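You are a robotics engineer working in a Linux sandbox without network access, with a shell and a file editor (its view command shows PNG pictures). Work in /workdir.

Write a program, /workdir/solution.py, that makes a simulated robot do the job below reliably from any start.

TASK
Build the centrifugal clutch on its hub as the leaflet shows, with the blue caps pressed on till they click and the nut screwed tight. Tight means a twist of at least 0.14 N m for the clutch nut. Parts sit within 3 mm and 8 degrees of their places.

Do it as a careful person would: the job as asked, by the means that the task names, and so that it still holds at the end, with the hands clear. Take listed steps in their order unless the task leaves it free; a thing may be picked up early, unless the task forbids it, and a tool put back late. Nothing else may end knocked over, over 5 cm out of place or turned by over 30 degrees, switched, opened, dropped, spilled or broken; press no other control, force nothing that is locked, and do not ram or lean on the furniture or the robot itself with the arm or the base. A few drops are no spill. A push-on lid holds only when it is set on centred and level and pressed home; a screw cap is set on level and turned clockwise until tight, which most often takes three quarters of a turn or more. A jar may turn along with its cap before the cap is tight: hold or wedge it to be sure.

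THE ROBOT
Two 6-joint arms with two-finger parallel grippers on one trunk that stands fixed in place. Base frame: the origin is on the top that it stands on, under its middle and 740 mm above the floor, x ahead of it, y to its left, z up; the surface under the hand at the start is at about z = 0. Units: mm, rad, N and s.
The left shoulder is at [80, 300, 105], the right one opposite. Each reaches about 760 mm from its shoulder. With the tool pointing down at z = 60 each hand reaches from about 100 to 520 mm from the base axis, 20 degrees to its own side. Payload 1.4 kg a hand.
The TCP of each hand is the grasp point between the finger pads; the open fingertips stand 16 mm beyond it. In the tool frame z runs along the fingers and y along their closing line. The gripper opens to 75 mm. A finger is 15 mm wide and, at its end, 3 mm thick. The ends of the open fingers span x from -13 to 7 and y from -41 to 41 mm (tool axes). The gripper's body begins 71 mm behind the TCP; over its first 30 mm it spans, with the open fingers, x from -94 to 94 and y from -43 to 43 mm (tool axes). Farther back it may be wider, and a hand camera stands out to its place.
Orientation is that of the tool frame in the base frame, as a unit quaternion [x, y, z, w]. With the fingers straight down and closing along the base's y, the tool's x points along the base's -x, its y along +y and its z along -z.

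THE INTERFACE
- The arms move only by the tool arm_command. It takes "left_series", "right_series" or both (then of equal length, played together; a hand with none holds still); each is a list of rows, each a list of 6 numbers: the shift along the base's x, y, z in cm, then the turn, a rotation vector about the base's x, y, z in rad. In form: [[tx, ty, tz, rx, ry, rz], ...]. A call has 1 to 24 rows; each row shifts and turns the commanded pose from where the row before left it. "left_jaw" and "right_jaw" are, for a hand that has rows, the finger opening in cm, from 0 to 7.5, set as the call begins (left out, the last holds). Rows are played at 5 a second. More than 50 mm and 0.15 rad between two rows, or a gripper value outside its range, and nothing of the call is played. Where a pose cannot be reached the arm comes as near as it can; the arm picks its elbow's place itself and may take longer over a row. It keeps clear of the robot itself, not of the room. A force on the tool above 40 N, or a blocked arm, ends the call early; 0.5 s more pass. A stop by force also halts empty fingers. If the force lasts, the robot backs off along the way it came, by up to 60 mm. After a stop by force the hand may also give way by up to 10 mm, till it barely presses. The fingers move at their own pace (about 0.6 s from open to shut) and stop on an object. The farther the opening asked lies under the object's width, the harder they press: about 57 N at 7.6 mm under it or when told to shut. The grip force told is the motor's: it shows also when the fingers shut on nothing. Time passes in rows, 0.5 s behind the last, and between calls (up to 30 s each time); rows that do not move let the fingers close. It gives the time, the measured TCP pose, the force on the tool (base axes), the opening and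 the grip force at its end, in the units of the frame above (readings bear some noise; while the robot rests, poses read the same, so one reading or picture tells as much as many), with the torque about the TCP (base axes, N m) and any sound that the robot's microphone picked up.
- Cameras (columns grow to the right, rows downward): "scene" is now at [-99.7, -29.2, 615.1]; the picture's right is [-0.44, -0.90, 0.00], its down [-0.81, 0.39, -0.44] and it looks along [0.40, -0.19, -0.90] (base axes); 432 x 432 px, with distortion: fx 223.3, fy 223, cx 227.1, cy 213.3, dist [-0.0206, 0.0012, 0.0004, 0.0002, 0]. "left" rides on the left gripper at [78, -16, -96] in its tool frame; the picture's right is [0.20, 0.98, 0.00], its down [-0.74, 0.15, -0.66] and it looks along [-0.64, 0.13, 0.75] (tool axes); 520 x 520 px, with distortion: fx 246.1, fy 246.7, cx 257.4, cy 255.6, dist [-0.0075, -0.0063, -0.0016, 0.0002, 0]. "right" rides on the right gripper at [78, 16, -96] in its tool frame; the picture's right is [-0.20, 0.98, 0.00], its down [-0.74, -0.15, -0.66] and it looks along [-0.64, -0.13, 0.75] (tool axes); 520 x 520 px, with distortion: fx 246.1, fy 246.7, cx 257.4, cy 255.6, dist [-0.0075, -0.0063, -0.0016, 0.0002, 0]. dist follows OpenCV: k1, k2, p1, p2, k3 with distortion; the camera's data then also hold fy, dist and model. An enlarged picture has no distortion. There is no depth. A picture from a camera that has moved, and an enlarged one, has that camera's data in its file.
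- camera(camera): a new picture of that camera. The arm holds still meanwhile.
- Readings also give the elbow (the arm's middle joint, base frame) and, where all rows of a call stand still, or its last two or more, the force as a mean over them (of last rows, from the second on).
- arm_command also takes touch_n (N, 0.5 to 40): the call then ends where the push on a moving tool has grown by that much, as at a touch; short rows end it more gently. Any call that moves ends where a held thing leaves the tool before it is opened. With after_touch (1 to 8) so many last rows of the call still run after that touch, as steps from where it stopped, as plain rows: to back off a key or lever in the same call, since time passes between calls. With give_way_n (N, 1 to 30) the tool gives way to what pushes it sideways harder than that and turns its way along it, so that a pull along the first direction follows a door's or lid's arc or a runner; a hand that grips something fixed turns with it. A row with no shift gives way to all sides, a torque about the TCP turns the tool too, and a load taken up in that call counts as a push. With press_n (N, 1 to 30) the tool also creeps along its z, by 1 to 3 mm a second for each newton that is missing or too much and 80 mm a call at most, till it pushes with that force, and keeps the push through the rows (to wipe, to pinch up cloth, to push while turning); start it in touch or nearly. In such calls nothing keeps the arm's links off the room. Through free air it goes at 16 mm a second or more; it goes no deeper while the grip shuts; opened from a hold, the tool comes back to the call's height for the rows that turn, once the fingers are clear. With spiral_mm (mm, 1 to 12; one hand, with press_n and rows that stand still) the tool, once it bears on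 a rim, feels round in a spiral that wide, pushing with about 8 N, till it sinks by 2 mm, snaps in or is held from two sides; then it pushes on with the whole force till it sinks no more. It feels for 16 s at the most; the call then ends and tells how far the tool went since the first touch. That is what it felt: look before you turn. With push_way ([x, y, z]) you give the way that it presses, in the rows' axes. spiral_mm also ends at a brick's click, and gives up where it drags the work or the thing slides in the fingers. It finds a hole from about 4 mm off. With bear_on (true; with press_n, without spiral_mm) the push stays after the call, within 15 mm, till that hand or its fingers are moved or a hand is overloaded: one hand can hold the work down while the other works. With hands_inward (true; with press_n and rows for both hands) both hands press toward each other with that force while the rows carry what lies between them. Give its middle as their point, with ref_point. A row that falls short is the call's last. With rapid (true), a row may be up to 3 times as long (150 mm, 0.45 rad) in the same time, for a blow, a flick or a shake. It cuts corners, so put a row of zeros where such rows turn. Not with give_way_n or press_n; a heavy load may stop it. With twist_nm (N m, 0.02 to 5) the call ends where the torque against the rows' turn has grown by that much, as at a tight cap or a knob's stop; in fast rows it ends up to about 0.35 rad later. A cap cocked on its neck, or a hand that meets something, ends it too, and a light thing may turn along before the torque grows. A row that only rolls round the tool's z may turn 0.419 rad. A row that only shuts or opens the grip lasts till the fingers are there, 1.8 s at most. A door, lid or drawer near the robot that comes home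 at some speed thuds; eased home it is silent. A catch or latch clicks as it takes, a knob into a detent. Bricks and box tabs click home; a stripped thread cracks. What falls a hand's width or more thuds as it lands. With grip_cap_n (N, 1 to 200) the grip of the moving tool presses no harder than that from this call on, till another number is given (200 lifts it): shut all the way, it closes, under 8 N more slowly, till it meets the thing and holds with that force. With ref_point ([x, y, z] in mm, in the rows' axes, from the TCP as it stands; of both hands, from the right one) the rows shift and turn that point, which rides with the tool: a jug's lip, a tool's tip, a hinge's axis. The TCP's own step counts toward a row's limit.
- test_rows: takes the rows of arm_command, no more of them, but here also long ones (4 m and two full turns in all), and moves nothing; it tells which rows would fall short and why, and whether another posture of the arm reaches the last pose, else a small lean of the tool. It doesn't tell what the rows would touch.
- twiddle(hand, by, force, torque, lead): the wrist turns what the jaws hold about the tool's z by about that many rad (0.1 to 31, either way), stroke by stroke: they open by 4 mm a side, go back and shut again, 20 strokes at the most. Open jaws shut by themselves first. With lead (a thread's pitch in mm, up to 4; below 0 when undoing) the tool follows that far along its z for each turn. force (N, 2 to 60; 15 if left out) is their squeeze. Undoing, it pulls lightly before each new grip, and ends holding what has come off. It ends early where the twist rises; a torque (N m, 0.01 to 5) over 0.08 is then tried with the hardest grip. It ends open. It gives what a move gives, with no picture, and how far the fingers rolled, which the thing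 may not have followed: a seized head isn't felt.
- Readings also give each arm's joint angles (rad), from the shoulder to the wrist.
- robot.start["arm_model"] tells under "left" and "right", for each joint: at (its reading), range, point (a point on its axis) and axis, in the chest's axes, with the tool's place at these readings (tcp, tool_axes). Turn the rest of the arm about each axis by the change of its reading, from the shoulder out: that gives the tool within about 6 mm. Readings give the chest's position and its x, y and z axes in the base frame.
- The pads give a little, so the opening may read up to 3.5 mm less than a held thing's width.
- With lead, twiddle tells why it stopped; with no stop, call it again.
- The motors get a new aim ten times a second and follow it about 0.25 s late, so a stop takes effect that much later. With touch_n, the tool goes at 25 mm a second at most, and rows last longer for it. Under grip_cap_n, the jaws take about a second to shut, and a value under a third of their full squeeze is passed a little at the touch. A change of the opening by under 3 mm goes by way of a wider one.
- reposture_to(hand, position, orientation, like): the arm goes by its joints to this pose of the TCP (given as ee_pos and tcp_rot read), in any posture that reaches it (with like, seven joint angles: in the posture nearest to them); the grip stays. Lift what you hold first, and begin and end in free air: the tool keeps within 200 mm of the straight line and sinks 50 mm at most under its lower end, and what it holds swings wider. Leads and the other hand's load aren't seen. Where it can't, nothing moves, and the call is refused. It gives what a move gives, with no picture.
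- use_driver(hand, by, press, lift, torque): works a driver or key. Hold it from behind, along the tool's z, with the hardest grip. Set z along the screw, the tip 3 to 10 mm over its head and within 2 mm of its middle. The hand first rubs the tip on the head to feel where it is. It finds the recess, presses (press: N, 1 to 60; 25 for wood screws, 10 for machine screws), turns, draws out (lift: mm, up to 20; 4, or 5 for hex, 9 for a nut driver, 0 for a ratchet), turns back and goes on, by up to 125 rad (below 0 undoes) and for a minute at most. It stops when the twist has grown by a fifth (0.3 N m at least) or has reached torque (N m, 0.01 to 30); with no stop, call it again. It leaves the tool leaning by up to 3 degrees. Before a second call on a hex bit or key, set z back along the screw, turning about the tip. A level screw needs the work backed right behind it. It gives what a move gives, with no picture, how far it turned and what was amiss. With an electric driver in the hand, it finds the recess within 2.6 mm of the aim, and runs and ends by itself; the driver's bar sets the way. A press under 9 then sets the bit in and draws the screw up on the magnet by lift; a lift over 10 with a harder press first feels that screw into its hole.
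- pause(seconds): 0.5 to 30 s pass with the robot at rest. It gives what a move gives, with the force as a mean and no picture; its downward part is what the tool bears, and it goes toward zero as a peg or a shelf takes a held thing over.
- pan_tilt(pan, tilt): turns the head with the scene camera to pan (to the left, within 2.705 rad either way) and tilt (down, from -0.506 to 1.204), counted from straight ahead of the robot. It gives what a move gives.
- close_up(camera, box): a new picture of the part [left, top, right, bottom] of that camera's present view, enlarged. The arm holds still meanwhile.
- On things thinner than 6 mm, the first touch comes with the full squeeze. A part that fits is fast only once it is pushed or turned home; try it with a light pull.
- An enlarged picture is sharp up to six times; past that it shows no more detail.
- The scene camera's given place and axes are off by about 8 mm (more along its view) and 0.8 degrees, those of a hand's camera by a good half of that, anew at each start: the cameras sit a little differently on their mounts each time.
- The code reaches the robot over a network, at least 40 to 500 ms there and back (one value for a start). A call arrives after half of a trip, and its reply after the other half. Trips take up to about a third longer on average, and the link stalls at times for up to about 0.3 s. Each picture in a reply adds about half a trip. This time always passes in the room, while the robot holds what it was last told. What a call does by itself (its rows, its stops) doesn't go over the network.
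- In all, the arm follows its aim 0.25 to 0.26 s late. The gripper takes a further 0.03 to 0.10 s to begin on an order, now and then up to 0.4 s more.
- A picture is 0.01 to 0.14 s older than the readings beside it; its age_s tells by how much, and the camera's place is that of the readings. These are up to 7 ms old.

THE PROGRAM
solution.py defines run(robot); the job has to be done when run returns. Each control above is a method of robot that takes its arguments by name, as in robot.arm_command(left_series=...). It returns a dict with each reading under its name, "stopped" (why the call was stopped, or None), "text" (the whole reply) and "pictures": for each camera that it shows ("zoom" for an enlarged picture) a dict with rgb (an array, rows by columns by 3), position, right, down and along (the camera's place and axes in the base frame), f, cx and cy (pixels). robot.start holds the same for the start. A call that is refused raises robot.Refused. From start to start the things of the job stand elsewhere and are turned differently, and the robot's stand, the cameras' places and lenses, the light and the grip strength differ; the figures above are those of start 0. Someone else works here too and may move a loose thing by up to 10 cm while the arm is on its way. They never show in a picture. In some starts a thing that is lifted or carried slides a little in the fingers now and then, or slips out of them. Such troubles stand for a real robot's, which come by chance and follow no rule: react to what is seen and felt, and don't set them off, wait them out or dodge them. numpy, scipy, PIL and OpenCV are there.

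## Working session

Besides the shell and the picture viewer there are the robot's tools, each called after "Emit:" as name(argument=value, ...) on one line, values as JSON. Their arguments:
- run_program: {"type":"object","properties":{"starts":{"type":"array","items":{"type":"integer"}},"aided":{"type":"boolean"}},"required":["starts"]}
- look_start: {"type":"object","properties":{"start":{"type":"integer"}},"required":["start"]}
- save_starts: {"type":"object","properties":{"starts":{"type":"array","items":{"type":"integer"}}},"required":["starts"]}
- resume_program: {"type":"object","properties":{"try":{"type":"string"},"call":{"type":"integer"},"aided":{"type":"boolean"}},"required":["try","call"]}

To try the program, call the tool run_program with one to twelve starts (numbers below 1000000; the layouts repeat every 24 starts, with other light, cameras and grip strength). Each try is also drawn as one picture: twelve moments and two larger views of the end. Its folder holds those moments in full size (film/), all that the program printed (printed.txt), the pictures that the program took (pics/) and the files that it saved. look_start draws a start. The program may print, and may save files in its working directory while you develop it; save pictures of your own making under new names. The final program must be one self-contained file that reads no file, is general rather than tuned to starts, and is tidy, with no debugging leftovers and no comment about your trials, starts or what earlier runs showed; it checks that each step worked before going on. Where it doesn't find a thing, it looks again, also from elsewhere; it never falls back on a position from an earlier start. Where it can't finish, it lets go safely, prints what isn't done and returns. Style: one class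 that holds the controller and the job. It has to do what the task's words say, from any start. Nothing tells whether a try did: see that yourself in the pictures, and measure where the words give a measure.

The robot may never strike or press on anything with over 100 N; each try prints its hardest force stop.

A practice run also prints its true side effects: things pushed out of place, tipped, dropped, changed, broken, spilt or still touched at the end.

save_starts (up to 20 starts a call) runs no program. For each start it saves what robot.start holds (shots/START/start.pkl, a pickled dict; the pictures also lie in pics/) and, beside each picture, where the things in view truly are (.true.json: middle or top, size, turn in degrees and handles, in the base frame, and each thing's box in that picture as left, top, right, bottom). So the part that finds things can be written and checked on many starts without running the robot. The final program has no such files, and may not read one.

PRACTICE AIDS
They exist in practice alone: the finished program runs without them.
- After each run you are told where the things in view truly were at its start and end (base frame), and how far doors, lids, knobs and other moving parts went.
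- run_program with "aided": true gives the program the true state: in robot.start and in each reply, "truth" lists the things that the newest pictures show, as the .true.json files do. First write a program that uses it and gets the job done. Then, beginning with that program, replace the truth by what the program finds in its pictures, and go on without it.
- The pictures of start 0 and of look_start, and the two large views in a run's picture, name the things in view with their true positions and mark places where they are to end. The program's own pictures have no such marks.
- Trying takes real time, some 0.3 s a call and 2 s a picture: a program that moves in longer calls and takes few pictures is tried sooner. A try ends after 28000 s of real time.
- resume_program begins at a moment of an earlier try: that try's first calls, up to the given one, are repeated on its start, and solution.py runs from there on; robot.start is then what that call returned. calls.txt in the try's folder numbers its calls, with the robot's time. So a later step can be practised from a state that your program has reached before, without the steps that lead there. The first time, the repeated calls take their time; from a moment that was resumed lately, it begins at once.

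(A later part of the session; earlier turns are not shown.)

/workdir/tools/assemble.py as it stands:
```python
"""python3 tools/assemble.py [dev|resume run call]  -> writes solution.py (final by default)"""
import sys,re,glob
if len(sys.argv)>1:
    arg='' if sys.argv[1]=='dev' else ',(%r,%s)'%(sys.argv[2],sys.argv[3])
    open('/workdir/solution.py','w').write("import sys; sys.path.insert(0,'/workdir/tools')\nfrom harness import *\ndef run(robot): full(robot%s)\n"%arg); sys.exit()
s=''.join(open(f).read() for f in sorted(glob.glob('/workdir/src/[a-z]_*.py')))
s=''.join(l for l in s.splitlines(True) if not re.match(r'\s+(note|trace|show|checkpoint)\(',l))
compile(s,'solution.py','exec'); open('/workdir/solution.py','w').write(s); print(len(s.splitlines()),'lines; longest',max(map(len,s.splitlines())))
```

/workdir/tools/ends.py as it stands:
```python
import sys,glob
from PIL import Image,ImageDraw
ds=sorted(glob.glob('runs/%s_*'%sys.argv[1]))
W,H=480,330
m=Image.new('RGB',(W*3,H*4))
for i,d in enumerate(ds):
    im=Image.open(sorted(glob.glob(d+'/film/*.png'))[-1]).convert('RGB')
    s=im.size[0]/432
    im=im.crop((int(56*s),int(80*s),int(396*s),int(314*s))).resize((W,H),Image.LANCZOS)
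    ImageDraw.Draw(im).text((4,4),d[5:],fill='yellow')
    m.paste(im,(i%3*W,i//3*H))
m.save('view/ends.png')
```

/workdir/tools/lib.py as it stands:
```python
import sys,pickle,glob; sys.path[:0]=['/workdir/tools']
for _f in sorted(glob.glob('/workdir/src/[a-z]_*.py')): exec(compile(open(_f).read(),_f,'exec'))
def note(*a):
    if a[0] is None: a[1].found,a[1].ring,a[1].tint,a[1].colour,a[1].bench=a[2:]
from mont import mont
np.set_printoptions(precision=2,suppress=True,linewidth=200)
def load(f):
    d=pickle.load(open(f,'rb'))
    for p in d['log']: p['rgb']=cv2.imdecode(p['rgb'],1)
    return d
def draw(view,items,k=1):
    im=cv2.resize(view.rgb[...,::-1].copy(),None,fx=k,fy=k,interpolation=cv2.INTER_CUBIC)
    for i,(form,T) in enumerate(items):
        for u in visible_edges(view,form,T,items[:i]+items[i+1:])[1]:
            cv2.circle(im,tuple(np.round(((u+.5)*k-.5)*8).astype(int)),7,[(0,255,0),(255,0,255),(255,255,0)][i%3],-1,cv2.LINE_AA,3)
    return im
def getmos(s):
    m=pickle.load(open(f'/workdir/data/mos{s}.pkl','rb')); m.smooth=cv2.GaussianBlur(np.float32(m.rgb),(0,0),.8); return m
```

Emit:
run_program(starts=[312,313,314,315,316,317,318,319,320,321,322,323])

```text
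start 312: the program ran to its end; ended at 902 s after 708 calls; force stops 0; side effects: none; picture: runs/061_start312/film.png
truly, at the start (base frame, mm): clutch shoe middle [165.0, -340.0, 8.0], turned -107.0 degrees; clutch shoe middle [434.0, -150.0, 8.0], turned 77.0 degrees; bronze pivot bush middle [255.0, 162.0, 17.0], turned -33.0 degrees; clutch shoe middle [249.0, -364.0, 8.0], turned -4.0 degrees; side plate middle [129.0, -520.0, 6.0], turned 174.0 degrees; needle bearing middle [311.0, -258.0, 24.0], turned 56.0 degrees; sprocket drum middle [451.0, -295.0, 24.0], turned 9.0 degrees; thrust washer middle [313.0, 38.0, 16.0], turned -103.0 degrees; blue retaining cap middle [250.0, 111.0, 14.0], turned -120.0 degrees; blue retaining cap middle [106.0, 170.0, 5.0], turned 134.0 degrees; clutch nut middle [264.0, -263.0, 8.0], turned 19.0 degrees; hand cleaner tin middle [665.0, 270.0, 50.0], turned -100.0 degrees; clutch leaflet middle [629.0, -130.0, 133.0], turned -90.0 degrees; rusty recoil spring middle [570.0, 520.0, 7.0], turned -90.0 degrees; scrap tray middle [170.0, 515.0, 14.0], turned -90.0 degrees; gasket set carton middle [675.0, -630.0, 55.0], turned -94.0 degrees
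truly, at the end (base frame, mm): sprocket drum middle [310.0, -131.0, 65.0], turned 14.0 degrees; thrust washer middle [311.0, -130.0, 91.0], turned 75.0 degrees; clutch nut middle [310.0, -130.0, 100.0], turned 145.0 degrees
Trying again: the right arm was stopped: stopped in row 8 (right hand): the held thing left the tool; the commanded pose is now the measured one.
Trying again: the right arm was stopped: stopped in row 8 (right hand): the held thing left the tool; the commanded pose is now the measured one.
The clutch is built.

start 313: the program ran to its end; ended at 1117 s after 646 calls; force stops 0; side effects: none; picture: runs/061_start313/film.png
truly, at the start (base frame, mm): rubber damper middle [490.0, 273.0, 7.0], turned -43.0 degrees; clutch shoe middle [446.0, 13.0, 8.0], turned -15.0 degrees; rubber damper middle [346.0, 141.0, 15.0], turned -12.0 degrees; clutch shoe middle [462.0, -85.0, 8.0], turned 162.0 degrees; rubber damper middle [437.0, 255.0, 7.0], turned -130.0 degrees; clutch shoe middle [129.0, 13.0, 8.0], turned -135.0 degrees; side plate middle [234.0, -325.0, 6.0], turned -159.0 degrees; needle bearing middle [292.0, -126.0, 24.0], turned 54.0 degrees; sprocket drum middle [411.0, -319.0, 24.0], turned -8.0 degrees; thrust washer middle [354.0, 241.0, 11.0], turned -88.0 degrees; blue retaining cap middle [438.0, 174.0, 5.0], turned 81.0 degrees; blue retaining cap middle [496.0, 235.0, 5.0], turned -71.0 degrees; clutch nut middle [273.0, -52.0, 8.0], turned 117.0 degrees; cylinder head middle [445.0, -555.0, 12.0], turned -90.0 degrees; gasket set carton middle [675.0, -430.0, 55.0], turned -94.0 degrees; copper head gasket middle [258.0, -560.0, 18.0], turned -90.0 degrees
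truly, at the end (base frame, mm): rubber damper middle [301.0, 107.0, 46.0], turned -140.0 degrees; rubber damper middle [283.0, 44.0, 46.0], turned -31.0 degrees; rubber damper middle [346.0, 59.0, 46.0], turned -176.0 degrees; sprocket drum middle [310.0, 69.0, 65.0], turned 74.0 degrees; thrust washer middle [310.0, 69.0, 91.0], turned -156.0 degrees; blue retaining cap middle [319.0, 34.0, 63.0], turned 24.0 degrees; blue retaining cap middle [337.0, 96.0, 63.0], turned -91.0 degrees; clutch nut middle [310.0, 70.0, 100.0], turned -162.0 degrees
Trying again: the bush is not where it was seen.
Trying again: the damper does not sit right in the fingers.
The clutch is built.

start 314: the program ran to its end; ended at 993 s after 712 calls; force stops 0; side effects: none; picture: runs/061_start314/film.png
truly, at the start (base frame, mm): bronze pivot bush middle [422.0, 202.0, 8.0], turned -131.0 degrees; clutch shoe middle [81.0, -75.0, 8.0], turned -159.0 degrees; bronze pivot bush middle [265.0, 275.0, 6.0], turned -179.0 degrees; clutch shoe middle [395.0, -185.0, 8.0], turned -13.0 degrees; bronze pivot bush middle [50.0, 134.0, 8.0], turned 67.0 degrees; clutch shoe middle [382.0, -96.0, 8.0], turned 113.0 degrees; side plate middle [174.0, -496.0, 6.0], turned -164.0 degrees; needle bearing middle [428.0, -3.0, 24.0], turned -49.0 degrees; sprocket drum middle [359.0, -447.0, 24.0], turned -98.0 degrees; thrust washer middle [228.0, 92.0, 16.0], turned -87.0 degrees; blue retaining cap middle [345.0, 96.0, 5.0], turned -16.0 degrees; blue retaining cap middle [415.0, 163.0, 5.0], turned 127.0 degrees; clutch nut middle [278.0, 133.0, 17.0], turned -48.0 degrees; clutch leaflet middle [562.0, -137.0, 133.0], turned -91.0 degrees; hand cleaner tin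 middle [615.0, 320.0, 50.0], turned -100.0 degrees; rusty recoil spring middle [520.0, 570.0, 7.0], turned -90.0 degrees
truly, at the end (base frame, mm): bronze pivot bush middle [269.0, -116.0, 47.0], turned 1.0 degrees; sprocket drum middle [260.0, -80.0, 65.0], turned -17.0 degrees; thrust washer middle [260.0, -81.0, 91.0], turned 144.0 degrees; blue retaining cap middle [224.0, -70.0, 64.0], turned -29.0 degrees; clutch nut middle [260.0, -80.0, 100.0], turned 115.0 degrees
The clutch is built.

start 315: the program ran to its end; ended at 779 s after 617 calls; force stops 0; side effects: none; picture: runs/061_start315/film.png
truly, at the start (base frame, mm): bronze pivot bush middle [469.0, 302.0, 8.0], turned -119.0 degrees; clutch shoe middle [161.0, 61.0, 8.0], turned -128.0 degrees; bronze pivot bush middle [377.0, 289.0, 8.0], turned 11.0 degrees; clutch shoe middle [439.0, 219.0, 8.0], turned -52.0 degrees; bronze pivot bush middle [359.0, 116.0, 16.0], turned 139.0 degrees; clutch shoe middle [400.0, 19.0, 8.0], turned 89.0 degrees; side plate middle [146.0, -103.0, 6.0], turned -102.0 degrees; needle bearing middle [319.0, 576.0, 24.0], turned -157.0 degrees; sprocket drum middle [458.0, -172.0, 24.0], turned 43.0 degrees; thrust washer middle [333.0, 348.0, 11.0], turned -112.0 degrees; blue retaining cap middle [430.0, 354.0, 5.0], turned -75.0 degrees; blue retaining cap middle [309.0, 402.0, 14.0], turned -84.0 degrees; clutch nut middle [486.0, 437.0, 8.0], turned -46.0 degrees; thick head washer middle [345.0, -443.0, 19.0], turned -90.0 degrees; cylinder head middle [445.0, -455.0, 12.0], turned -90.0 degrees; thick head washer middle [345.0, -491.0, 19.0], turned -90.0 degrees
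truly, at the end (base frame, mm): rubber damper middle [301.0, 207.0, 46.0], turned 102.0 degrees; bronze pivot bush middle [337.0, 196.0, 47.0], turned -105.0 degrees; clutch shoe middle [313.0, 202.0, 47.0], turned 30.0 degrees; bronze pivot bush middle [274.0, 180.0, 47.0], turned 76.0 degrees; rubber damper middle [346.0, 159.0, 46.0], turned -104.0 degrees; needle bearing middle [310.0, 170.0, 65.0], turned 75.0 degrees; sprocket drum middle [311.0, 171.0, 65.0], turned 74.0 degrees; thrust washer middle [310.0, 170.0, 91.0], turned 170.0 degrees; clutch nut middle [310.0, 170.0, 100.0], turned -22.0 degrees
The clutch is built.

start 316: the program ran to its end; ended at 969 s after 744 calls; force stops 0; side effects: none; picture: runs/061_start316/film.png
truly, at the start (base frame, mm): bronze pivot bush middle [244.0, -540.0, 8.0], turned 84.0 degrees; rubber damper middle [533.0, -561.0, 16.0], turned 14.0 degrees; clutch shoe middle [412.0, -479.0, 8.0], turned -98.0 degrees; rubber damper middle [330.0, -599.0, 7.0], turned -86.0 degrees; clutch shoe middle [527.0, -364.0, 8.0], turned 177.0 degrees; bronze pivot bush middle [453.0, -560.0, 17.0], turned 60.0 degrees; rubber damper middle [257.0, -418.0, 15.0], turned 164.0 degrees; clutch shoe middle [311.0, -233.0, 8.0], turned -28.0 degrees; side plate middle [341.0, -41.0, 6.0], turned -81.0 degrees; needle bearing middle [631.0, -353.0, 24.0], turned -59.0 degrees; sprocket drum middle [-46.0, -181.0, 24.0], turned -67.0 degrees; thrust washer middle [500.0, -506.0, 11.0], turned 107.0 degrees; blue retaining cap middle [261.0, -498.0, 5.0], turned 52.0 degrees; blue retaining cap middle [143.0, -465.0, 5.0], turned 27.0 degrees; blue retaining cap middle [177.0, -399.0, 5.0], turned -47.0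 degrees; clutch nut middle [725.0, -522.0, 8.0], turned 8.0 degrees
truly, at the end (base frame, mm): needle bearing middle [325.0, -410.0, 65.0], turned -121.0 degrees; sprocket drum middle [325.0, -409.0, 65.0], turned 59.0 degrees; thrust washer middle [325.0, -410.0, 91.0], turned -135.0 degrees; clutch nut middle [325.0, -410.0, 100.0], turned 28.0 degrees
Trying again: the bush is not where it was seen.
The clutch is built.

start 317: the program ran to its end; ended at 972 s after 628 calls; force stops 1, the hardest at 58 N; side effects: none; picture: runs/061_start317/film.png
truly, at the start (base frame, mm): bronze pivot bush middle [115.0, 176.0, 8.0], turned -44.0 degrees; rubber damper middle [420.0, 238.0, 7.0], turned 68.0 degrees; clutch shoe middle [442.0, 20.0, 8.0], turned 41.0 degrees; bronze pivot bush middle [358.0, 280.0, 17.0], turned 82.0 degrees; clutch shoe middle [143.0, 3.0, 8.0], turned -4.0 degrees; clutch shoe middle [125.0, -128.0, 8.0], turned 173.0 degrees; side plate middle [228.0, -375.0, 6.0], turned 85.0 degrees; needle bearing middle [224.0, 62.0, 24.0], turned 63.0 degrees; sprocket drum middle [370.0, -339.0, 24.0], turned 118.0 degrees; thrust washer middle [306.0, 181.0, 15.0], turned -68.0 degrees; blue retaining cap middle [360.0, 353.0, 5.0], turned 176.0 degrees; clutch nut middle [422.0, 125.0, 8.0], turned -105.0 degrees; hand cleaner tin middle [665.0, 370.0, 50.0], turned -100.0 degrees; clutch leaflet middle [608.0, -27.0, 133.0], turned -93.0 degrees; gasket set carton middle [675.0, -530.0, 55.0], turned -94.0 degrees; cylinder head middle [445.0, -655.0, 12.0], turned -90.0 degrees
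truly, at the end (base frame, mm): rubber damper middle [301.0, 7.0, 46.0], turned 75.0 degrees; clutch shoe middle [336.0, -49.0, 47.0], turned -91.0 degrees; bronze pivot bush middle [337.0, -4.0, 47.0], turned 30.0 degrees; sprocket drum middle [310.0, -31.0, 65.0], turned -136.0 degrees; thrust washer middle [310.0, -29.0, 91.0], turned -145.0 degrees; blue retaining cap middle [337.0, -4.0, 64.0], turned -140.0 degrees; clutch nut middle [310.0, -30.0, 100.0], turned -73.0 degrees
Trying again: the left arm was stopped: stopped in row 2 (left hand): the force on the tool passed its limit at 58 N (the readings are from after the stop); the commanded pose is now the measured one.
The clutch is built.

start 318: the program ran to its end; ended at 841 s after 615 calls; force stops 0; side effects: none; picture: runs/061_start318/film.png
truly, at the start (base frame, mm): bronze pivot bush middle [324.0, 267.0, 8.0], turned 84.0 degrees; clutch shoe middle [166.0, -59.0, 8.0], turned -35.0 degrees; bronze pivot bush middle [438.0, 107.0, 8.0], turned 79.0 degrees; rubber damper middle [418.0, -76.0, 7.0], turned -89.0 degrees; clutch shoe middle [159.0, -163.0, 8.0], turned 2.0 degrees; bronze pivot bush middle [296.0, -255.0, 8.0], turned -61.0 degrees; clutch shoe middle [468.0, -191.0, 8.0], turned -38.0 degrees; side plate middle [213.0, -448.0, 6.0], turned -131.0 degrees; needle bearing middle [469.0, -11.0, 24.0], turned 22.0 degrees; sprocket drum middle [390.0, -397.0, 24.0], turned -130.0 degrees; thrust washer middle [275.0, 34.0, 16.0], turned -95.0 degrees; blue retaining cap middle [469.0, 163.0, 5.0], turned -75.0 degrees; clutch nut middle [330.0, 110.0, 17.0], turned -32.0 degrees; hand cleaner tin middle [665.0, 270.0, 50.0], turned -100.0 degrees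; clutch leaflet middle [629.0, -130.0, 133.0], turned -90.0 degrees; rusty recoil spring middle [570.0, 520.0, 7.0], turned -90.0 degrees
truly, at the end (base frame, mm): bronze pivot bush middle [274.0, -120.0, 47.0], turned -74.0 degrees; bronze pivot bush middle [337.0, -104.0, 47.0], turned 56.0 degrees; needle bearing middle [310.0, -130.0, 65.0], turned 75.0 degrees; sprocket drum middle [309.0, -131.0, 65.0], turned -106.0 degrees; thrust washer middle [310.0, -130.0, 91.0], turned -14.0 degrees; blue retaining cap middle [319.0, -166.0, 63.0], turned 59.0 degrees; clutch nut middle [310.0, -130.0, 100.0], turned 35.0 degrees
The clutch is built.

start 319: the program ran to its end; ended at 1005 s after 678 calls; force stops 0; side effects: none; picture: runs/061_start319/film.png
truly, at the start (base frame, mm): rubber damper middle [343.0, 192.0, 16.0], turned -172.0 degrees; clutch shoe middle [167.0, -109.0, 8.0], turned -148.0 degrees; clutch shoe middle [446.0, -37.0, 8.0], turned 164.0 degrees; clutch shoe middle [405.0, -194.0, 8.0], turned 31.0 degrees; side plate middle [186.0, -397.0, 6.0], turned 7.0 degrees; needle bearing middle [448.0, 123.0, 24.0], turned 12.0 degrees; sprocket drum middle [532.0, -397.0, 24.0], turned 85.0 degrees; thrust washer middle [342.0, 108.0, 11.0], turned -76.0 degrees; blue retaining cap middle [471.0, -183.0, 5.0], turned 116.0 degrees; blue retaining cap middle [171.0, 114.0, 5.0], turned -102.0 degrees; clutch nut middle [63.0, 165.0, 8.0], turned -70.0 degrees; hand cleaner tin middle [665.0, 320.0, 50.0], turned -100.0 degrees; clutch leaflet middle [616.0, -67.0, 133.0], turned -88.0 degrees; rusty recoil spring middle [570.0, 570.0, 7.0], turned -90.0 degrees; scrap tray middle [170.0, 565.0, 14.0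], turned -90.0 degrees; gasket set carton middle [675.0, -580.0, 55.0], turned -94.0 degrees
truly, at the end (base frame, mm): bronze pivot bush middle [274.0, -70.0, 47.0], turned 160.0 degrees; rubber damper middle [301.0, -43.0, 46.0], turned -128.0 degrees; clutch shoe middle [336.0, -99.0, 47.0], turned -90.0 degrees; bronze pivot bush middle [337.0, -54.0, 47.0], turned 98.0 degrees; rubber damper middle [283.0, -106.0, 46.0], turned -155.0 degrees; bronze pivot bush middle [319.0, -117.0, 47.0], turned 128.0 degrees; rubber damper middle [346.0, -91.0, 46.0], turned -121.0 degrees; clutch shoe middle [313.0, -48.0, 47.0], turned 28.0 degrees; sprocket drum middle [310.0, -80.0, 65.0], turned 104.0 degrees; thrust washer middle [310.0, -80.0, 91.0], turned 68.0 degrees; blue retaining cap middle [319.0, -116.0, 63.0], turned 30.0 degrees; blue retaining cap middle [274.0, -70.0, 63.0], turned 160.0 degrees; blue retaining cap middle [337.0, -54.0, 63.0], turned -118.0 degrees; clutch nut middle [310.0, -80.0, 100.0], turned 44.0 degrees
The clutch is built.

start 320: the program ran to its end; ended at 1105 s after 652 calls; force stops 0; side effects: none; picture: runs/061_start320/film.png
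truly, at the start (base frame, mm): bronze pivot bush middle [190.0, 77.0, 8.0], turned -156.0 degrees; clutch shoe middle [116.0, -147.0, 8.0], turned 97.0 degrees; bronze pivot bush middle [168.0, -80.0, 8.0], turned 141.0 degrees; rubber damper middle [470.0, 89.0, 7.0], turned 102.0 degrees; clutch shoe middle [290.0, -242.0, 8.0], turned 131.0 degrees; bronze pivot bush middle [201.0, 1.0, 8.0], turned -101.0 degrees; clutch shoe middle [347.0, -415.0, 8.0], turned 50.0 degrees; side plate middle [201.0, -364.0, 6.0], turned 2.0 degrees; needle bearing middle [140.0, 122.0, 24.0], turned -28.0 degrees; sprocket drum middle [427.0, -201.0, 24.0], turned -107.0 degrees; thrust washer middle [249.0, 86.0, 11.0], turned -86.0 degrees; blue retaining cap middle [223.0, 177.0, 14.0], turned -155.0 degrees; blue retaining cap middle [107.0, 175.0, 5.0], turned -118.0 degrees; clutch nut middle [328.0, 321.0, 8.0], turned 18.0 degrees; hand cleaner tin middle [665.0, 320.0, 50.0], turned -100.0 degrees; clutch leaflet middle [615.0, -68.0, 133.0], turned -92.0 degrees
truly, at the end (base frame, mm): rubber damper middle [301.0, -43.0, 46.0], turned -134.0 degrees; sprocket drum middle [310.0, -80.0, 65.0], turned -137.0 degrees; thrust washer middle [310.0, -80.0, 91.0], turned -172.0 degrees; clutch nut middle [310.0, -80.0, 100.0], turned 48.0 degrees
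The clutch is built.

start 321: the program ran to its end; ended at 1035 s after 767 calls; force stops 1, the hardest at 44 N; side effects: none; picture: runs/061_start321/film.png
truly, at the start (base frame, mm): rubber damper middle [411.0, 148.0, 7.0], turned 27.0 degrees; clutch shoe middle [444.0, -29.0, 8.0], turned 7.0 degrees; bronze pivot bush middle [468.0, 144.0, 8.0], turned -96.0 degrees; clutch shoe middle [260.0, -73.0, 8.0], turned -53.0 degrees; clutch shoe middle [352.0, -77.0, 8.0], turned 19.0 degrees; side plate middle [157.0, -189.0, 6.0], turned 77.0 degrees; needle bearing middle [225.0, 134.0, 24.0], turned -80.0 degrees; sprocket drum middle [393.0, -267.0, 24.0], turned 21.0 degrees; thrust washer middle [316.0, 277.0, 11.0], turned -68.0 degrees; blue retaining cap middle [510.0, 323.0, 5.0], turned -167.0 degrees; blue retaining cap middle [412.0, 83.0, 5.0], turned -101.0 degrees; clutch nut middle [192.0, 281.0, 8.0], turned 176.0 degrees; cylinder head middle [445.0, -555.0, 12.0], turned -90.0 degrees; clutch leaflet middle [602.0, 60.0, 133.0], turned -91.0 degrees; gasket set carton middle [675.0, -430.0, 55.0], turned -94.0 degrees; copper head gasket middle [258.0, -560.0, 18.0], turned -90.0 degrees
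truly, at the end (base frame, mm): clutch shoe middle [313.0, 102.0, 47.0], turned 30.0 degrees; clutch shoe middle [280.0, 56.0, 47.0], turned 149.0 degrees; side plate middle [310.0, 70.0, 61.0], turned 150.0 degrees; needle bearing middle [310.0, 70.0, 65.0], turned 33.0 degrees; sprocket drum middle [309.0, 70.0, 65.0], turned 103.0 degrees; thrust washer middle [311.0, 70.0, 91.0], turned 133.0 degrees; blue retaining cap middle [337.0, 96.0, 63.0], turned 175.0 degrees; blue retaining cap middle [274.0, 80.0, 63.0], turned -150.0 degrees; clutch nut middle [310.0, 70.0, 100.0], turned -157.0 degrees
Trying again: the right arm was stopped: stopped in row 1 (right hand): the force on the tool passed its limit at 44 N (the readings are from after the stop); the commanded pose is now the measured one.
Trying again: the right arm was stopped: stopped in row 9 (right hand): the held thing left the tool; the commanded pose is now the measured one.
The clutch is built.

start 322: the program ran to its end; ended at 887 s after 643 calls; force stops 0; side effects: none; picture: runs/061_start322/film.png
truly, at the start (base frame, mm): clutch shoe middle [154.0, -160.0, 8.0], turned -44.0 degrees; clutch shoe middle [459.0, -140.0, 8.0], turned -123.0 degrees; rubber damper middle [299.0, 158.0, 16.0], turned -120.0 degrees; clutch shoe middle [422.0, -346.0, 8.0], turned 49.0 degrees; side plate middle [295.0, -337.0, 6.0], turned 13.0 degrees; needle bearing middle [52.0, -85.0, 24.0], turned -8.0 degrees; sprocket drum middle [356.0, -524.0, 24.0], turned 59.0 degrees; thrust washer middle [291.0, 57.0, 11.0], turned -73.0 degrees; blue retaining cap middle [489.0, -51.0, 5.0], turned 128.0 degrees; clutch nut middle [342.0, 62.0, 17.0], turned 69.0 degrees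; hand cleaner tin middle [665.0, 270.0, 50.0], turned -100.0 degrees; clutch leaflet middle [629.0, -130.0, 133.0], turned -90.0 degrees; rusty recoil spring middle [570.0, 520.0, 7.0], turned -90.0 degrees; scrap tray middle [170.0, 515.0, 14.0], turned -90.0 degrees; gasket set carton middle [675.0, -630.0, 55.0], turned -94.0 degrees
truly, at the end (base frame, mm): needle bearing middle [310.0, -130.0, 65.0], turned 14.0 degrees; sprocket drum middle [309.0, -131.0, 65.0], turned -166.0 degrees; thrust washer middle [310.0, -131.0, 91.0], turned -120.0 degrees; blue retaining cap middle [319.0, -166.0, 63.0], turned -177.0 degrees; clutch nut middle [310.0, -130.0, 100.0], turned 165.0 degrees
The clutch is built.

start 323: the program ran to its end; ended at 1125 s after 669 calls; force stops 0; side effects: none; picture: runs/061_start323/film.png
truly, at the start (base frame, mm): bronze pivot bush middle [396.0, 385.0, 6.0], turned -98.0 degrees; rubber damper middle [397.0, 187.0, 7.0], turned 135.0 degrees; clutch shoe middle [447.0, 71.0, 8.0], turned -82.0 degrees; rubber damper middle [445.0, 245.0, 7.0], turned 147.0 degrees; clutch shoe middle [160.0, 66.0, 8.0], turned -8.0 degrees; bronze pivot bush middle [453.0, 372.0, 8.0], turned -74.0 degrees; clutch shoe middle [413.0, -66.0, 8.0], turned -112.0 degrees; side plate middle [290.0, -149.0, 6.0], turned -43.0 degrees; needle bearing middle [442.0, 191.0, 24.0], turned -114.0 degrees; sprocket drum middle [502.0, -233.0, 24.0], turned -100.0 degrees; thrust washer middle [251.0, 243.0, 11.0], turned -95.0 degrees; blue retaining cap middle [308.0, 309.0, 14.0], turned 77.0 degrees; blue retaining cap middle [398.0, 154.0, 5.0], turned -149.0 degrees; clutch nut middle [239.0, 173.0, 8.0],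 turned 175.0 degrees; clutch leaflet middle [593.0, 138.0, 133.0], turned -91.0 degrees; cylinder head middle [445.0, -555.0, 12.0], turned -90.0 degrees
truly, at the end (base frame, mm): bronze pivot bush middle [319.0, 34.0, 47.0], turned -145.0 degrees; rubber damper middle [346.0, 59.0, 46.0], turned 159.0 degrees; sprocket drum middle [310.0, 69.0, 65.0], turned -16.0 degrees; thrust washer middle [309.0, 70.0, 91.0], turned 128.0 degrees; blue retaining cap middle [319.0, 34.0, 64.0], turned 59.0 degrees; clutch nut middle [310.0, 70.0, 100.0], turned -158.0 degrees
The clutch is built.
```

```bash
cd /workdir && python3 tools/ends.py 061; ls runs/061_start317 | head; grep -n -i "stop" runs/061_start317/calls.txt | head; grep -n -i "stop" runs/061_start321/calls.txt | head; head -c 600 runs/061_start317/calls.txt
```

```text
calls.txt
film
film.png
pics
printed.txt
solution.py
1 0.2 s close_up
2 0.8 s close_up
3 5.2 s arm_command
4 9.2 s arm_command
5 10.6 s pan_tilt
6 10.9 s camera
7 12.4 s pan_tilt
8 12.7 s camera
9 13.2 s close_up
10 13.7 s close_up
11 14.1 s close_up
12 14.6 s close_up
13 15.0 s close_up
14 15.5 s close_up
15 22.5 s camera
16 23.0 s close_up
17 23.5 s close_up
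18 23.9 s close_up
19 24.4 s close_up
20 24.9 s close_up
21 25.3 s close_up
22 25.8 s close_up
23 26.3 s close_up
24 26.7 s close_up
25 27.2 s close_up
26 27.7 s close_up
27 28.1 s close_up
28 28.6 s close_up
29 29.1 s close_up
30 29.5 s close_up
31 30.0 s close_up
32 30.5 s close_up
33 43
```

View /workdir/view/ends.png

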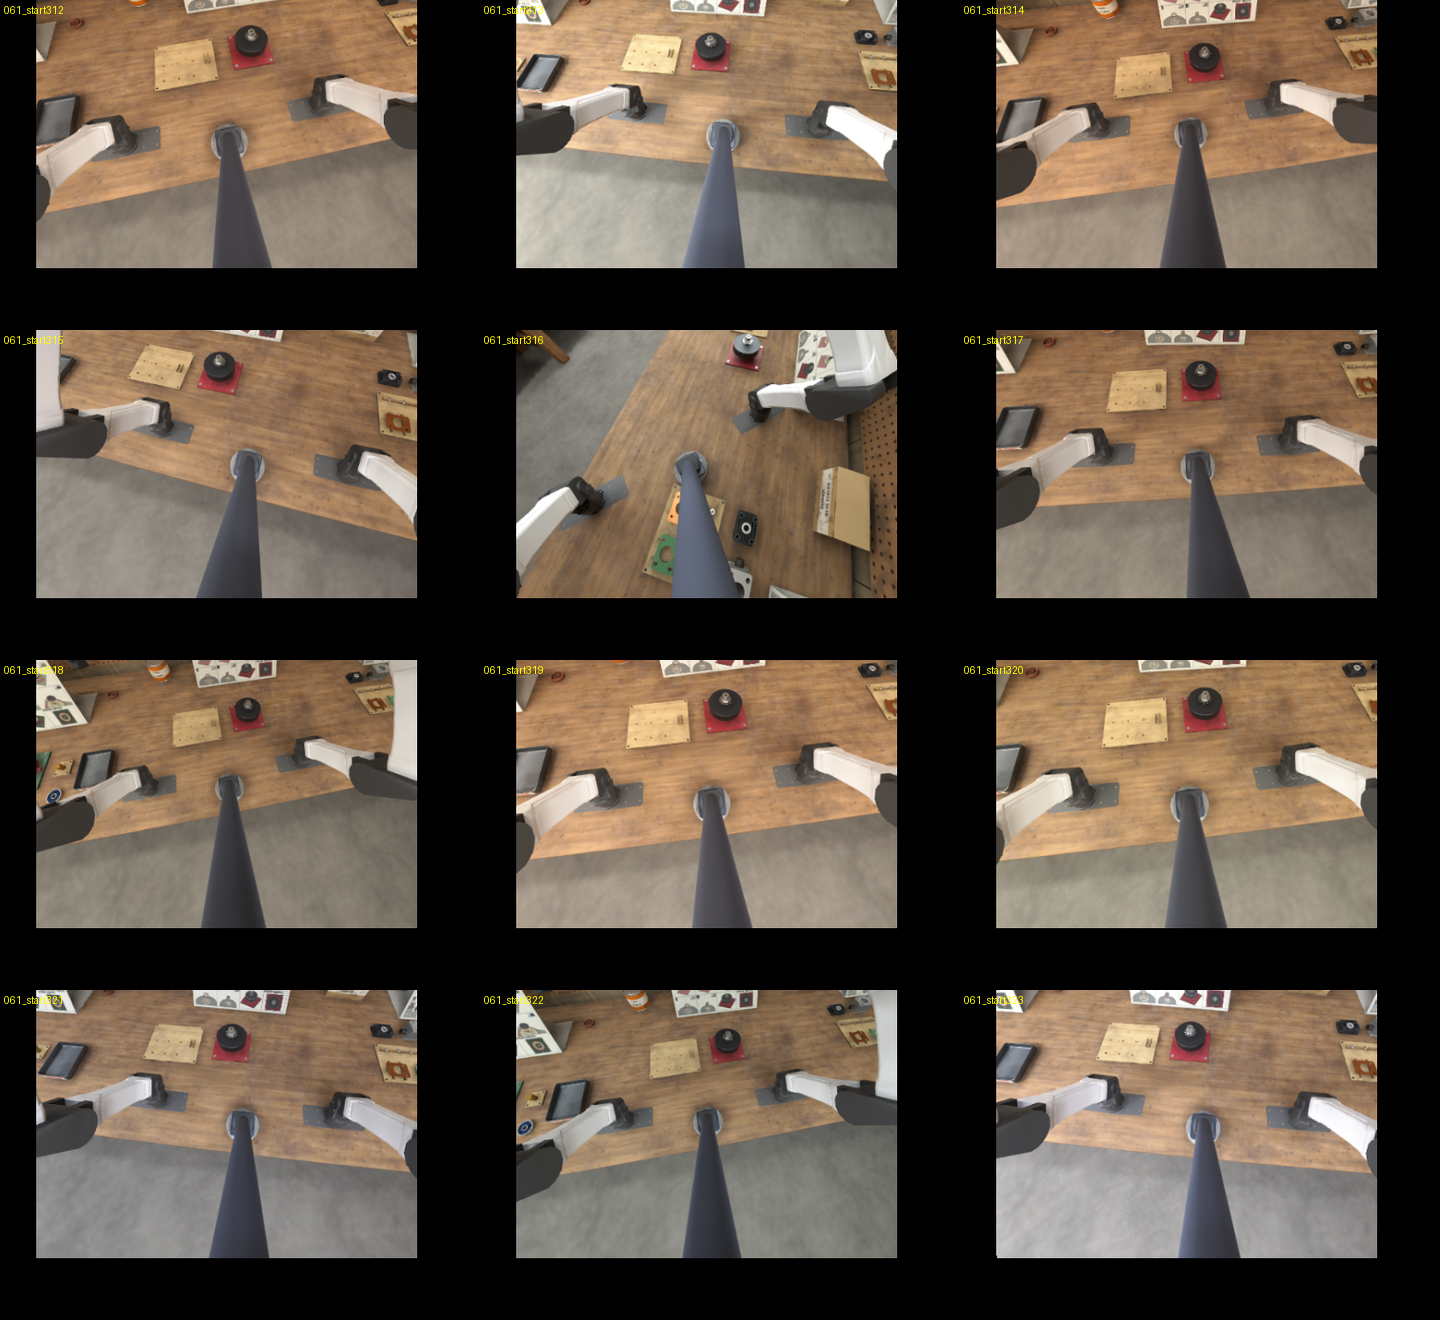

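```bash
cd /workdir && for r in 317 321; do echo $r; ls runs/061_start$r/pics | grep -v json | awk -F_ '{print $2}' | sort | uniq -c; grep -n -E "camera|test_rows" runs/061_start$r/calls.txt | awk '{printf "%s:%s:%s ", $1,$2,$4}'; echo; done; cat tools/v.sh; cat tools/sh.sh; cat tools/tb.sh; cat tools/lg.py; cat tools/harness.py
```

```text
317
      1 left.png
      1 right.png
      4 scene.png
    190 zoom.png
6:6:10.9:camera 8:8:12.7:camera 15:15:22.5:camera 94:94:129.2:test_rows 98:98:136.3:test_rows 104:104:142.1:test_rows 204:204:283.5:test_rows 
321
      3 left.png
      3 right.png
      5 scene.png
    250 zoom.png
6:6:9.7:camera 8:8:11.0:camera 13:13:17.9:camera 162:162:181.4:camera 186:186:222.3:camera 352:352:441.6:test_rows 356:356:448.4:test_rows 365:365:455.4:test_rows 474:474:595.3:camera 500:500:637.9:camera 586:586:746.4:camera 661:661:821.1:test_rows 665:665:828.6:test_rows 672:672:834.0:test_rows 
#!/bin/bash
# v.sh run cols size calls...
d=$(/workdir/tools/tr.sh $1); c=$2; s=$3; shift 3; f=""
for n in "$@"; do f="$f $d/t$(printf %04d $n).jpg"; done
cd /workdir; python3 tools/mont.py $c $s $f
#!/bin/sh
grep -v -E "^[0-9]+ (sight [0-9.]+ 0.(5[5-9]|[6789])|pick|lag|load 0.(5[89]|[6789])|settled|grip|lowered|pressed|fingers 0.[789]|jig 0.[789]|PLAN [a-z]+ [0-3]\.|stroke [0-9]+ (10|9[5-9])|TEXT arm_command heard: snap)" $(/workdir/tools/tr.sh $1)/trace.txt | awk '$2=="CK"{next} $2=="INSPECT"{printf "%s:%s%s %s %s ", $1,$3,$4,$5,$6; n=1; next} {if(n)print ""; n=0; print}' | cut -c1-600
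#!/bin/sh
# tb.sh run [lines] : context of each trouble
grep -v -E "test_rows every| lag " /workdir/runs/$1/trace.txt | grep -B${2:-4} -E "TROUBLE|leant|crack|pop" | cut -c1-170
"""lg.py run first last : readings of the logged calls"""
import sys,pickle,glob; sys.path.insert(0,'/workdir/tools')
from lib import *
np.set_printoptions(precision=2,suppress=True,linewidth=200)
def calls(run):
    f=open(sorted(glob.glob('/workdir/runs/'+run+'*'))[-1]+'/log.pkl','rb')
    while True:
        try: yield pickle.load(f)
        except EOFError: return
if __name__=='__main__':
  for c,kw,r in calls(sys.argv[1]):
    if int(sys.argv[2])<=c<=int(sys.argv[3]):
        s='left' if 'left_series' in kw else 'right'; rows=np.array(kw[s+'_series'])
        print(c,s[0],len(rows),(rows.sum(0)[:3]*10).round(1),kw.get(s+'_jaw',''),'->',r[s+'_ee_pos'],np.delete(r[s+'_joint angles'],2),r[s+'_ft_force'],r[s+'_torque'],r[s+'_opening'])
"""dev harness: tracing, checkpoints, resume"""
import lib,os,time,traceback
from lib import *
S=Record(calls=0,n=0,log=None,t0=time.time(),truth={},spent={},limit=1400,troubles=0)
class Spy:
    def __init__(s,r): s.r=r; s.start=r.start; s.Refused=r.Refused
    def __getattr__(s,k):
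        def f(**kw):
            S.calls+=1
            if S.calls>S.limit: raise KeyboardInterrupt('call limit')
            t=time.time(); r=getattr(s.r,k)(**kw); S.last=r; S.spent[k]=S.spent.get(k,0)+time.time()-t
            if r.get('pictures'): S.truth=r.get('truth')
            if k=='arm_command':
                with open('log.pkl','ab') as fh: pickle.dump((S.calls,kw,{a:b for a,b in r.items() if a not in('pictures','truth')}),fh)
            extra=[l for l in r['text'].split('\n') if not l.startswith(('stops so far','clock','left_','right_','left joints allow','right joints allow','chest','head')) and 'times; it has' not in l and l.strip() not in ('','taken')]
            if extra: note('TEXT',k,' | '.join(extra)[:400])
            return r
        return f
def fmt(x):
    if isinstance(x,(np.ndarray,list)):
        x=np.array(x,float)
        if x.shape==(6,): x=x/UNITS[6:12]
        return '['+' '.join('%.1f'%v for v in x.ravel())+']'
    return '%.2f'%x if isinstance(x,(float,np.floating)) else str(x)
def note(*a):
    if a[0] is None:
        if not hasattr(a[1],'rgb'): a[1].dbg=(a[2].score,a[2].shown,a[3],a[4]); return
        view,p,f=a[1:]; f=sorted([q for q in f if norm(middle(q)-middle(p))<10],key=lambda q:-q.merit); im=view.rgb[...,::-1].copy()
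        pickle.dump((Record(**{**view.__dict__,'smooth':None}),p),open('cl%d.pkl'%S.calls,'wb'))
        for q in f[:1]:
            for u in visible_edges(view,KINDS[p.name].form,inv(view.pose)@q.pose)[1]: cv2.circle(im,tuple(np.round(u*8).astype(int)),8,(0,255,0),-1,cv2.LINE_AA,3)
        cv2.imwrite('t%04d.jpg'%S.calls,im)
        other=[q for q in f if angle_between(q.pose[:3,2],f[0].pose[:3,2])>1]
        return note('close',p.name,p.merit,tipping(p.pose),'->',*([f[0].merit,tipping(f[0].pose),*f[0].dbg] if f else []),*(['other',other[0].merit] if other else []))
    if S.log is None: S.log=open('trace.txt','w')
    print(S.calls,*map(fmt,a),file=S.log,flush=True)
    S.troubles=0 if a[0]=='CK' else S.troubles+(a[0]=='TROUBLE')
    if a[0]=='TROUBLE' and S.troubles>=5: raise KeyboardInterrupt('troubles')
def trace(view,tag,form,found,guess,others=()):
    if found: note(tag,found.score,found.shown,step_of(inv(guess)@found.pose))
    else: note(tag,'nothing')
    im=view.rgb[...,::-1].copy(); cv2.drawContours(im,cv2.findContours(view.masked,cv2.RETR_LIST,cv2.CHAIN_APPROX_SIMPLE)[0],-1,(255,0,255))
    for u in visible_edges(view,form,found.pose if found else guess,others)[1]: cv2.circle(im,tuple(np.round(u*8).astype(int)),8,(0,255,0),-1,cv2.LINE_AA,3)
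    cv2.putText(im,'%s %.2f'%(tag,found.score if found else 0),(3,510),0,.6,(0,255,255),2); cv2.imwrite('t%04d.jpg'%S.calls,im,[1,85])
    name=[k for k,v in KINDS.items() if v.form is form]
    with open('views.pkl','ab') as f: pickle.dump(dict(call=S.calls,tag=tag,name=name[0] if name else 'hub',jpg=cv2.imencode('.jpg',view.rgb,[1,96,cv2.IMWRITE_JPEG_SAMPLING_FACTOR,cv2.IMWRITE_JPEG_SAMPLING_FACTOR_444])[1],lens=view.lens,mask=cv2.imencode('.png',view.masked)[1],guess=guess,found=found),f)
def checkpoint(b):
    pickle.dump({k:v for k,v in b.__dict__.items() if k not in('robot','reading')} | {'arms':[Record(**{**a.__dict__,'view':Record(**{**a.view.__dict__,'smooth':None,'rgb':[0]*520,'masked':None})}) for a in b.arms]},open('ck%d.pkl'%S.calls,'wb'))
    note('CK','t=%.0f'%(time.time()-S.t0),'clock',b.reading.get('clock'))
    pickle.dump({k:v for k,v in b.reading.items() if k not in('pictures','truth')},open('rd%d.pkl'%S.calls,'wb'))
def show(view,found,likeliest):
    im=draw(view,[(KINDS[p.name].form,inv(view.pose)@p.pose) for p in likeliest][:0])
    for p in found:
        u=project(view,apply(inv(view.pose),middle(p))).astype(int); ok=any(p is q for q in likeliest)
        cv2.putText(im,'%s %.2f'%(p.name,p.merit),(int(u[0])+12,int(u[1])-10),0,.7,(0,255,0) if ok else (0,0,255),2); cv2.circle(im,(int(u[0]),int(u[1])),3,(255,255,0),-1)
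    cv2.imwrite('t%04d.jpg'%S.calls,im,[1,80])
    pickle.dump(Record(**{**view.__dict__,'smooth':None,'masked':None,'rgb':cv2.imencode('.jpg',view.rgb,[1,96,cv2.IMWRITE_JPEG_SAMPLING_FACTOR,cv2.IMWRITE_JPEG_SAMPLING_FACTOR_444])[1]}),open('sv%d.pkl'%S.calls,'wb'))
    note('SURVEY',len(likeliest),' '.join('%s%s %.2f%s%s'%('' if any(p is q for q in likeliest) else '~',p.name,p.merit,'' if upright(p) else 'T','h'*p.by_hand) for p in found if p.by_hand or (p.merit<.66 and any(p is q for q in likeliest)) or (p.merit>.5 and not any(p is q for q in likeliest)) or (not upright(p) and any(p is q for q in likeliest))))
lib.note,lib.trace,lib.checkpoint,lib.show=note,trace,checkpoint,show
def make(robot,resume=None):
    if not resume: return ClutchBuilder(Spy(robot))
    run,call=resume; b=ClutchBuilder.__new__(ClutchBuilder); b.__dict__=pickle.load(open(f'/workdir/runs/{run}/ck{call}.pkl','rb'))
    b.reading=pickle.load(open(f'/workdir/runs/{run}/rd{call}.pkl','rb')); b.robot=Spy(robot); S.calls=call; return b
def full(robot,resume=None):
    b=make(robot,resume)
    def f():
        if resume: ClutchBuilder.find_fingers=ClutchBuilder.find_hub=lambda *a: True
        b.run()
        v=b.enlarge('scene',b.whole_view('scene'),project(b.whole_view('scene'),apply(inv(b.head)@b.hub,[[0,0,60]]))); cv2.imwrite('end.jpg',v.rgb[...,::-1])
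    go(f)
def go(f):
    try: f()
    except BaseException: note(traceback.format_exc()[-700:] if sys.exc_info()[0] is not KeyboardInterrupt else 'ABORT')
    note('END t=%.0f'%(time.time()-S.t0),time.strftime('%H:%M:%S'),str({k:int(v) for k,v in S.spent.items()}))
def tru(word): return [(t['centre'],t['yaw'],t['tilt']) for t in (S.last.get('truth') or []) if word in t['name']]
```

```bash
cd /workdir && awk '{printf "%s:%.0f%s ", $1,$2,substr($4,1,2)}' runs/061_start317/calls.txt | cut -c3200- | fold -w 220; echo; ls runs/061_start317/pics | grep png | tail -60 | tr '\n' ' '; cat runs/061_start317/pics/$(ls runs/061_start317/pics | grep json | tail -1)
```

```text
cl 340:466ar 341:466cl 342:468ar 343:469ar 344:470ar 345:472ar 346:474ar 347:475ar 348:477ar 349:482ar 350:486ar 351:486cl 352:487cl 353:489ar 354:489cl 355:491ar 356:492ar 357:493ar 358:494ar 359:495ar 360:497ar 361:497
cl 362:501ar 363:501cl 364:503ar 365:503cl 366:504cl 367:505ar 368:506ar 369:507ar 370:508ar 371:509ar 372:510ar 373:512ar 374:513ar 375:514ar 376:516ar 377:518ar 378:518cl 379:519cl 380:521ar 381:521cl 382:523ar 383:524
ar 384:526ar 385:529ar 386:529cl 387:530cl 388:531ar 389:532cl 390:533ar 391:534ar 392:536ar 393:537ar 394:538cl 395:542ar 396:542cl 397:544ar 398:544cl 399:545cl 400:546ar 401:547ar 402:548ar 403:549ar 404:550ar 405:551
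ar 406:553ar 407:554ar 408:555ar 409:557ar 410:559ar 411:559cl 412:560cl 413:565ar 414:565cl 415:567ar 416:568ar 417:570ar 418:571ar 419:573ar 420:575ar 421:576ar 422:582ar 423:587ar 424:587cl 425:589ar 426:589cl 427:591
ar 428:592ar 429:593ar 430:594ar 431:595ar 432:597ar 433:597cl 434:600ar 435:601cl 436:603ar 437:603cl 438:604cl 439:605ar 440:606ar 441:607ar 442:608ar 443:610ar 444:611ar 445:614ar 446:615ar 447:616ar 448:618ar 449:619
cl 450:619cl 451:624ar 452:624cl 453:626ar 454:626cl 455:628ar 456:629ar 457:630ar 458:632ar 459:634ar 460:634cl 461:639ar 462:639cl 463:640cl 464:642ar 465:642cl 466:643cl 467:644ar 468:645ar 469:646ar 470:647ar 471:648
ar 472:649ar 473:651ar 474:653ar 475:655ar 476:656ar 477:658ar 478:659ar 479:660cl 480:660cl 481:665ar 482:670ar 483:670cl 484:672ar 485:672cl 486:674ar 487:675ar 488:676ar 489:678ar 490:678cl 491:683ar 492:683cl 493:685
ar 494:685cl 495:686cl 496:687ar 497:689ar 498:690ar 499:692ar 500:693ar 501:695ar 502:695cl 503:696cl 504:696cl 505:700ar 506:700cl 507:702ar 508:703cl 509:704ar 510:706ar 511:707ar 512:708ar 513:710ar 514:710cl 515:714
ar 516:716ar 517:717ar 518:719ar 519:720ar 520:726ar 521:730ar 522:731cl 523:733ar 524:733cl 525:735ar 526:736ar 527:737ar 528:738ar 529:739ar 530:741ar 531:741cl 532:746ar 533:747cl 534:749ar 535:749cl 536:750cl 537:751
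ar 538:752ar 539:753ar 540:754ar 541:755ar 542:756ar 543:758ar 544:761ar 545:765ar 546:771ar 547:776ar 548:778ar 549:779ar 550:780ar 551:782ar 552:782cl 553:783cl 554:789ar 555:792ar 556:793ar 557:793cl 558:796ar 559:796
cl 560:798ar 561:799ar 562:804ar 563:808ar 564:809ar 565:809cl 566:813ar 567:814ar 568:820ar 569:823ar 570:824ar 571:825cl 572:828ar 573:830ar 574:835ar 575:839ar 576:840ar 577:840cl 578:844ar 579:845ar 580:851ar 581:854
ar 582:856ar 583:856cl 584:859ar 585:860ar 586:866ar 587:869ar 588:870ar 589:871cl 590:874ar 591:876ar 592:882ar 593:885ar 594:886ar 595:886cl 596:890ar 597:891ar 598:897ar 599:900ar 600:901ar 601:902cl 602:905ar 603:906
ar 604:912ar 605:915ar 606:916ar 607:917cl 608:920ar 609:922ar 610:927ar 611:931ar 612:932ar 613:932cl 614:936ar 615:937ar 616:943ar 617:946ar 618:947ar 619:947cl 620:951ar 621:952ar 622:958ar 623:961ar 624:963ar 625:964
ar 626:965ar 627:967ar 628:972ar 

424_zoom.png 429_zoom.png 430_zoom.png 432_zoom.png 437_zoom.png 440_zoom.png 442_zoom.png 443_zoom.png 455_zoom.png 456_zoom.png 458_zoom.png 469_zoom.png 471_zoom.png 478_zoom.png 480_zoom.png 483_zoom.png 484_zoom.png 495_zoom.png 496_zoom.png 498_zoom.png 500_zoom.png 506_zoom.png 509_zoom.png 510_zoom.png 512_zoom.png 513_zoom.png 526_zoom.png 527_zoom.png 530_zoom.png 532_zoom.png 538_zoom.png 540_zoom.png 542_zoom.png 543_zoom.png 550_zoom.png 551_zoom.png 552_zoom.png 554_zoom.png 556_zoom.png 563_zoom.png 571_zoom.png 573_zoom.png 580_zoom.png 582_zoom.png 585_zoom.png 586_zoom.png 602_zoom.png 603_zoom.png 608_zoom.png 610_zoom.png 616_zoom.png 622_zoom.png 629_zoom.png 635_zoom.png 641_zoom.png 648_zoom.png 654_zoom.png 660_zoom.png 667_zoom.png 673_zoom.png {"position": [278.1, 51.2, 205.2], "right": [0.9423, 0.3343, -0.0162], "down": [0.2427, -0.6492, 0.7209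], "along": [0.2305, -0.6833, -0.6929], "f": 1469.6, "cx": 229.4, "cy": 397.2, "age_s": 0.037}
```

```bash
cd /workdir && python3 tools/assemble.py dev && cat solution.py
```

```text
import sys; sys.path.insert(0,'/workdir/tools')
from harness import *
def run(robot): full(robot)
```

Emit:
run_program(starts=[317,321])

```text
start 317: the program ran to its end; ended at 1004 s after 641 calls; force stops 1, the hardest at 53 N; side effects: none; picture: runs/062_start317/film.png
truly, at the start (base frame, mm): bronze pivot bush middle [115.0, 176.0, 8.0], turned -44.0 degrees; rubber damper middle [420.0, 238.0, 7.0], turned 68.0 degrees; clutch shoe middle [442.0, 20.0, 8.0], turned 41.0 degrees; bronze pivot bush middle [358.0, 280.0, 17.0], turned 82.0 degrees; clutch shoe middle [143.0, 3.0, 8.0], turned -4.0 degrees; clutch shoe middle [125.0, -128.0, 8.0], turned 173.0 degrees; side plate middle [228.0, -375.0, 6.0], turned 85.0 degrees; needle bearing middle [224.0, 62.0, 24.0], turned 63.0 degrees; sprocket drum middle [370.0, -339.0, 24.0], turned 118.0 degrees; thrust washer middle [306.0, 181.0, 15.0], turned -68.0 degrees; blue retaining cap middle [360.0, 353.0, 5.0], turned 176.0 degrees; clutch nut middle [422.0, 125.0, 8.0], turned -105.0 degrees; hand cleaner tin middle [665.0, 370.0, 50.0], turned -100.0 degrees; clutch leaflet middle [608.0, -27.0, 133.0], turned -93.0 degrees; gasket set carton middle [675.0, -530.0, 55.0], turned -94.0 degrees; cylinder head middle [445.0, -655.0, 12.0], turned -90.0 degrees
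truly, at the end (base frame, mm): rubber damper middle [301.0, 7.0, 46.0], turned 55.0 degrees; clutch shoe middle [336.0, -49.0, 47.0], turned -91.0 degrees; bronze pivot bush middle [337.0, -4.0, 47.0], turned 31.0 degrees; sprocket drum middle [310.0, -31.0, 65.0], turned -136.0 degrees; thrust washer middle [310.0, -29.0, 91.0], turned -96.0 degrees; blue retaining cap middle [337.0, -4.0, 63.0], turned -131.0 degrees; clutch nut middle [310.0, -30.0, 100.0], turned -87.0 degrees
Trying again: the left arm was stopped: stopped in row 2 (left hand): the force on the tool passed its limit at 53 N (the readings are from after the stop); the commanded pose is now the measured one.
The clutch is built.

start 321: the program ran to its end; ended at 1024 s after 756 calls; force stops 0; side effects: none; picture: runs/062_start321/film.png
truly, at the start (base frame, mm): rubber damper middle [411.0, 148.0, 7.0], turned 27.0 degrees; clutch shoe middle [444.0, -29.0, 8.0], turned 7.0 degrees; bronze pivot bush middle [468.0, 144.0, 8.0], turned -96.0 degrees; clutch shoe middle [260.0, -73.0, 8.0], turned -53.0 degrees; clutch shoe middle [352.0, -77.0, 8.0], turned 19.0 degrees; side plate middle [157.0, -189.0, 6.0], turned 77.0 degrees; needle bearing middle [225.0, 134.0, 24.0], turned -80.0 degrees; sprocket drum middle [393.0, -267.0, 24.0], turned 21.0 degrees; thrust washer middle [316.0, 277.0, 11.0], turned -68.0 degrees; blue retaining cap middle [510.0, 323.0, 5.0], turned -167.0 degrees; blue retaining cap middle [412.0, 83.0, 5.0], turned -101.0 degrees; clutch nut middle [192.0, 281.0, 8.0], turned 176.0 degrees; cylinder head middle [445.0, -555.0, 12.0], turned -90.0 degrees; clutch leaflet middle [602.0, 60.0, 133.0], turned -91.0 degrees; gasket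 set carton middle [675.0, -430.0, 55.0], turned -94.0 degrees; copper head gasket middle [258.0, -560.0, 18.0], turned -90.0 degrees
truly, at the end (base frame, mm): clutch shoe middle [313.0, 102.0, 47.0], turned 31.0 degrees; clutch shoe middle [280.0, 56.0, 47.0], turned 150.0 degrees; side plate middle [310.0, 70.0, 61.0], turned 150.0 degrees; needle bearing middle [310.0, 70.0, 65.0], turned -84.0 degrees; sprocket drum middle [311.0, 70.0, 65.0], turned 105.0 degrees; thrust washer middle [309.0, 70.0, 91.0], turned 133.0 degrees; blue retaining cap middle [337.0, 96.0, 63.0], turned 175.0 degrees; blue retaining cap middle [274.0, 80.0, 63.0], turned -114.0 degrees; clutch nut middle [310.0, 70.0, 100.0], turned -161.0 degrees
Trying again: the right arm was stopped: stopped in row 10 (right hand): the held thing left the tool; the commanded pose is now the measured one.
Trying again: the left arm was stopped: stopped in row 8 (left hand): the held thing left the tool; the commanded pose is now the measured one.
The clutch is built.
```

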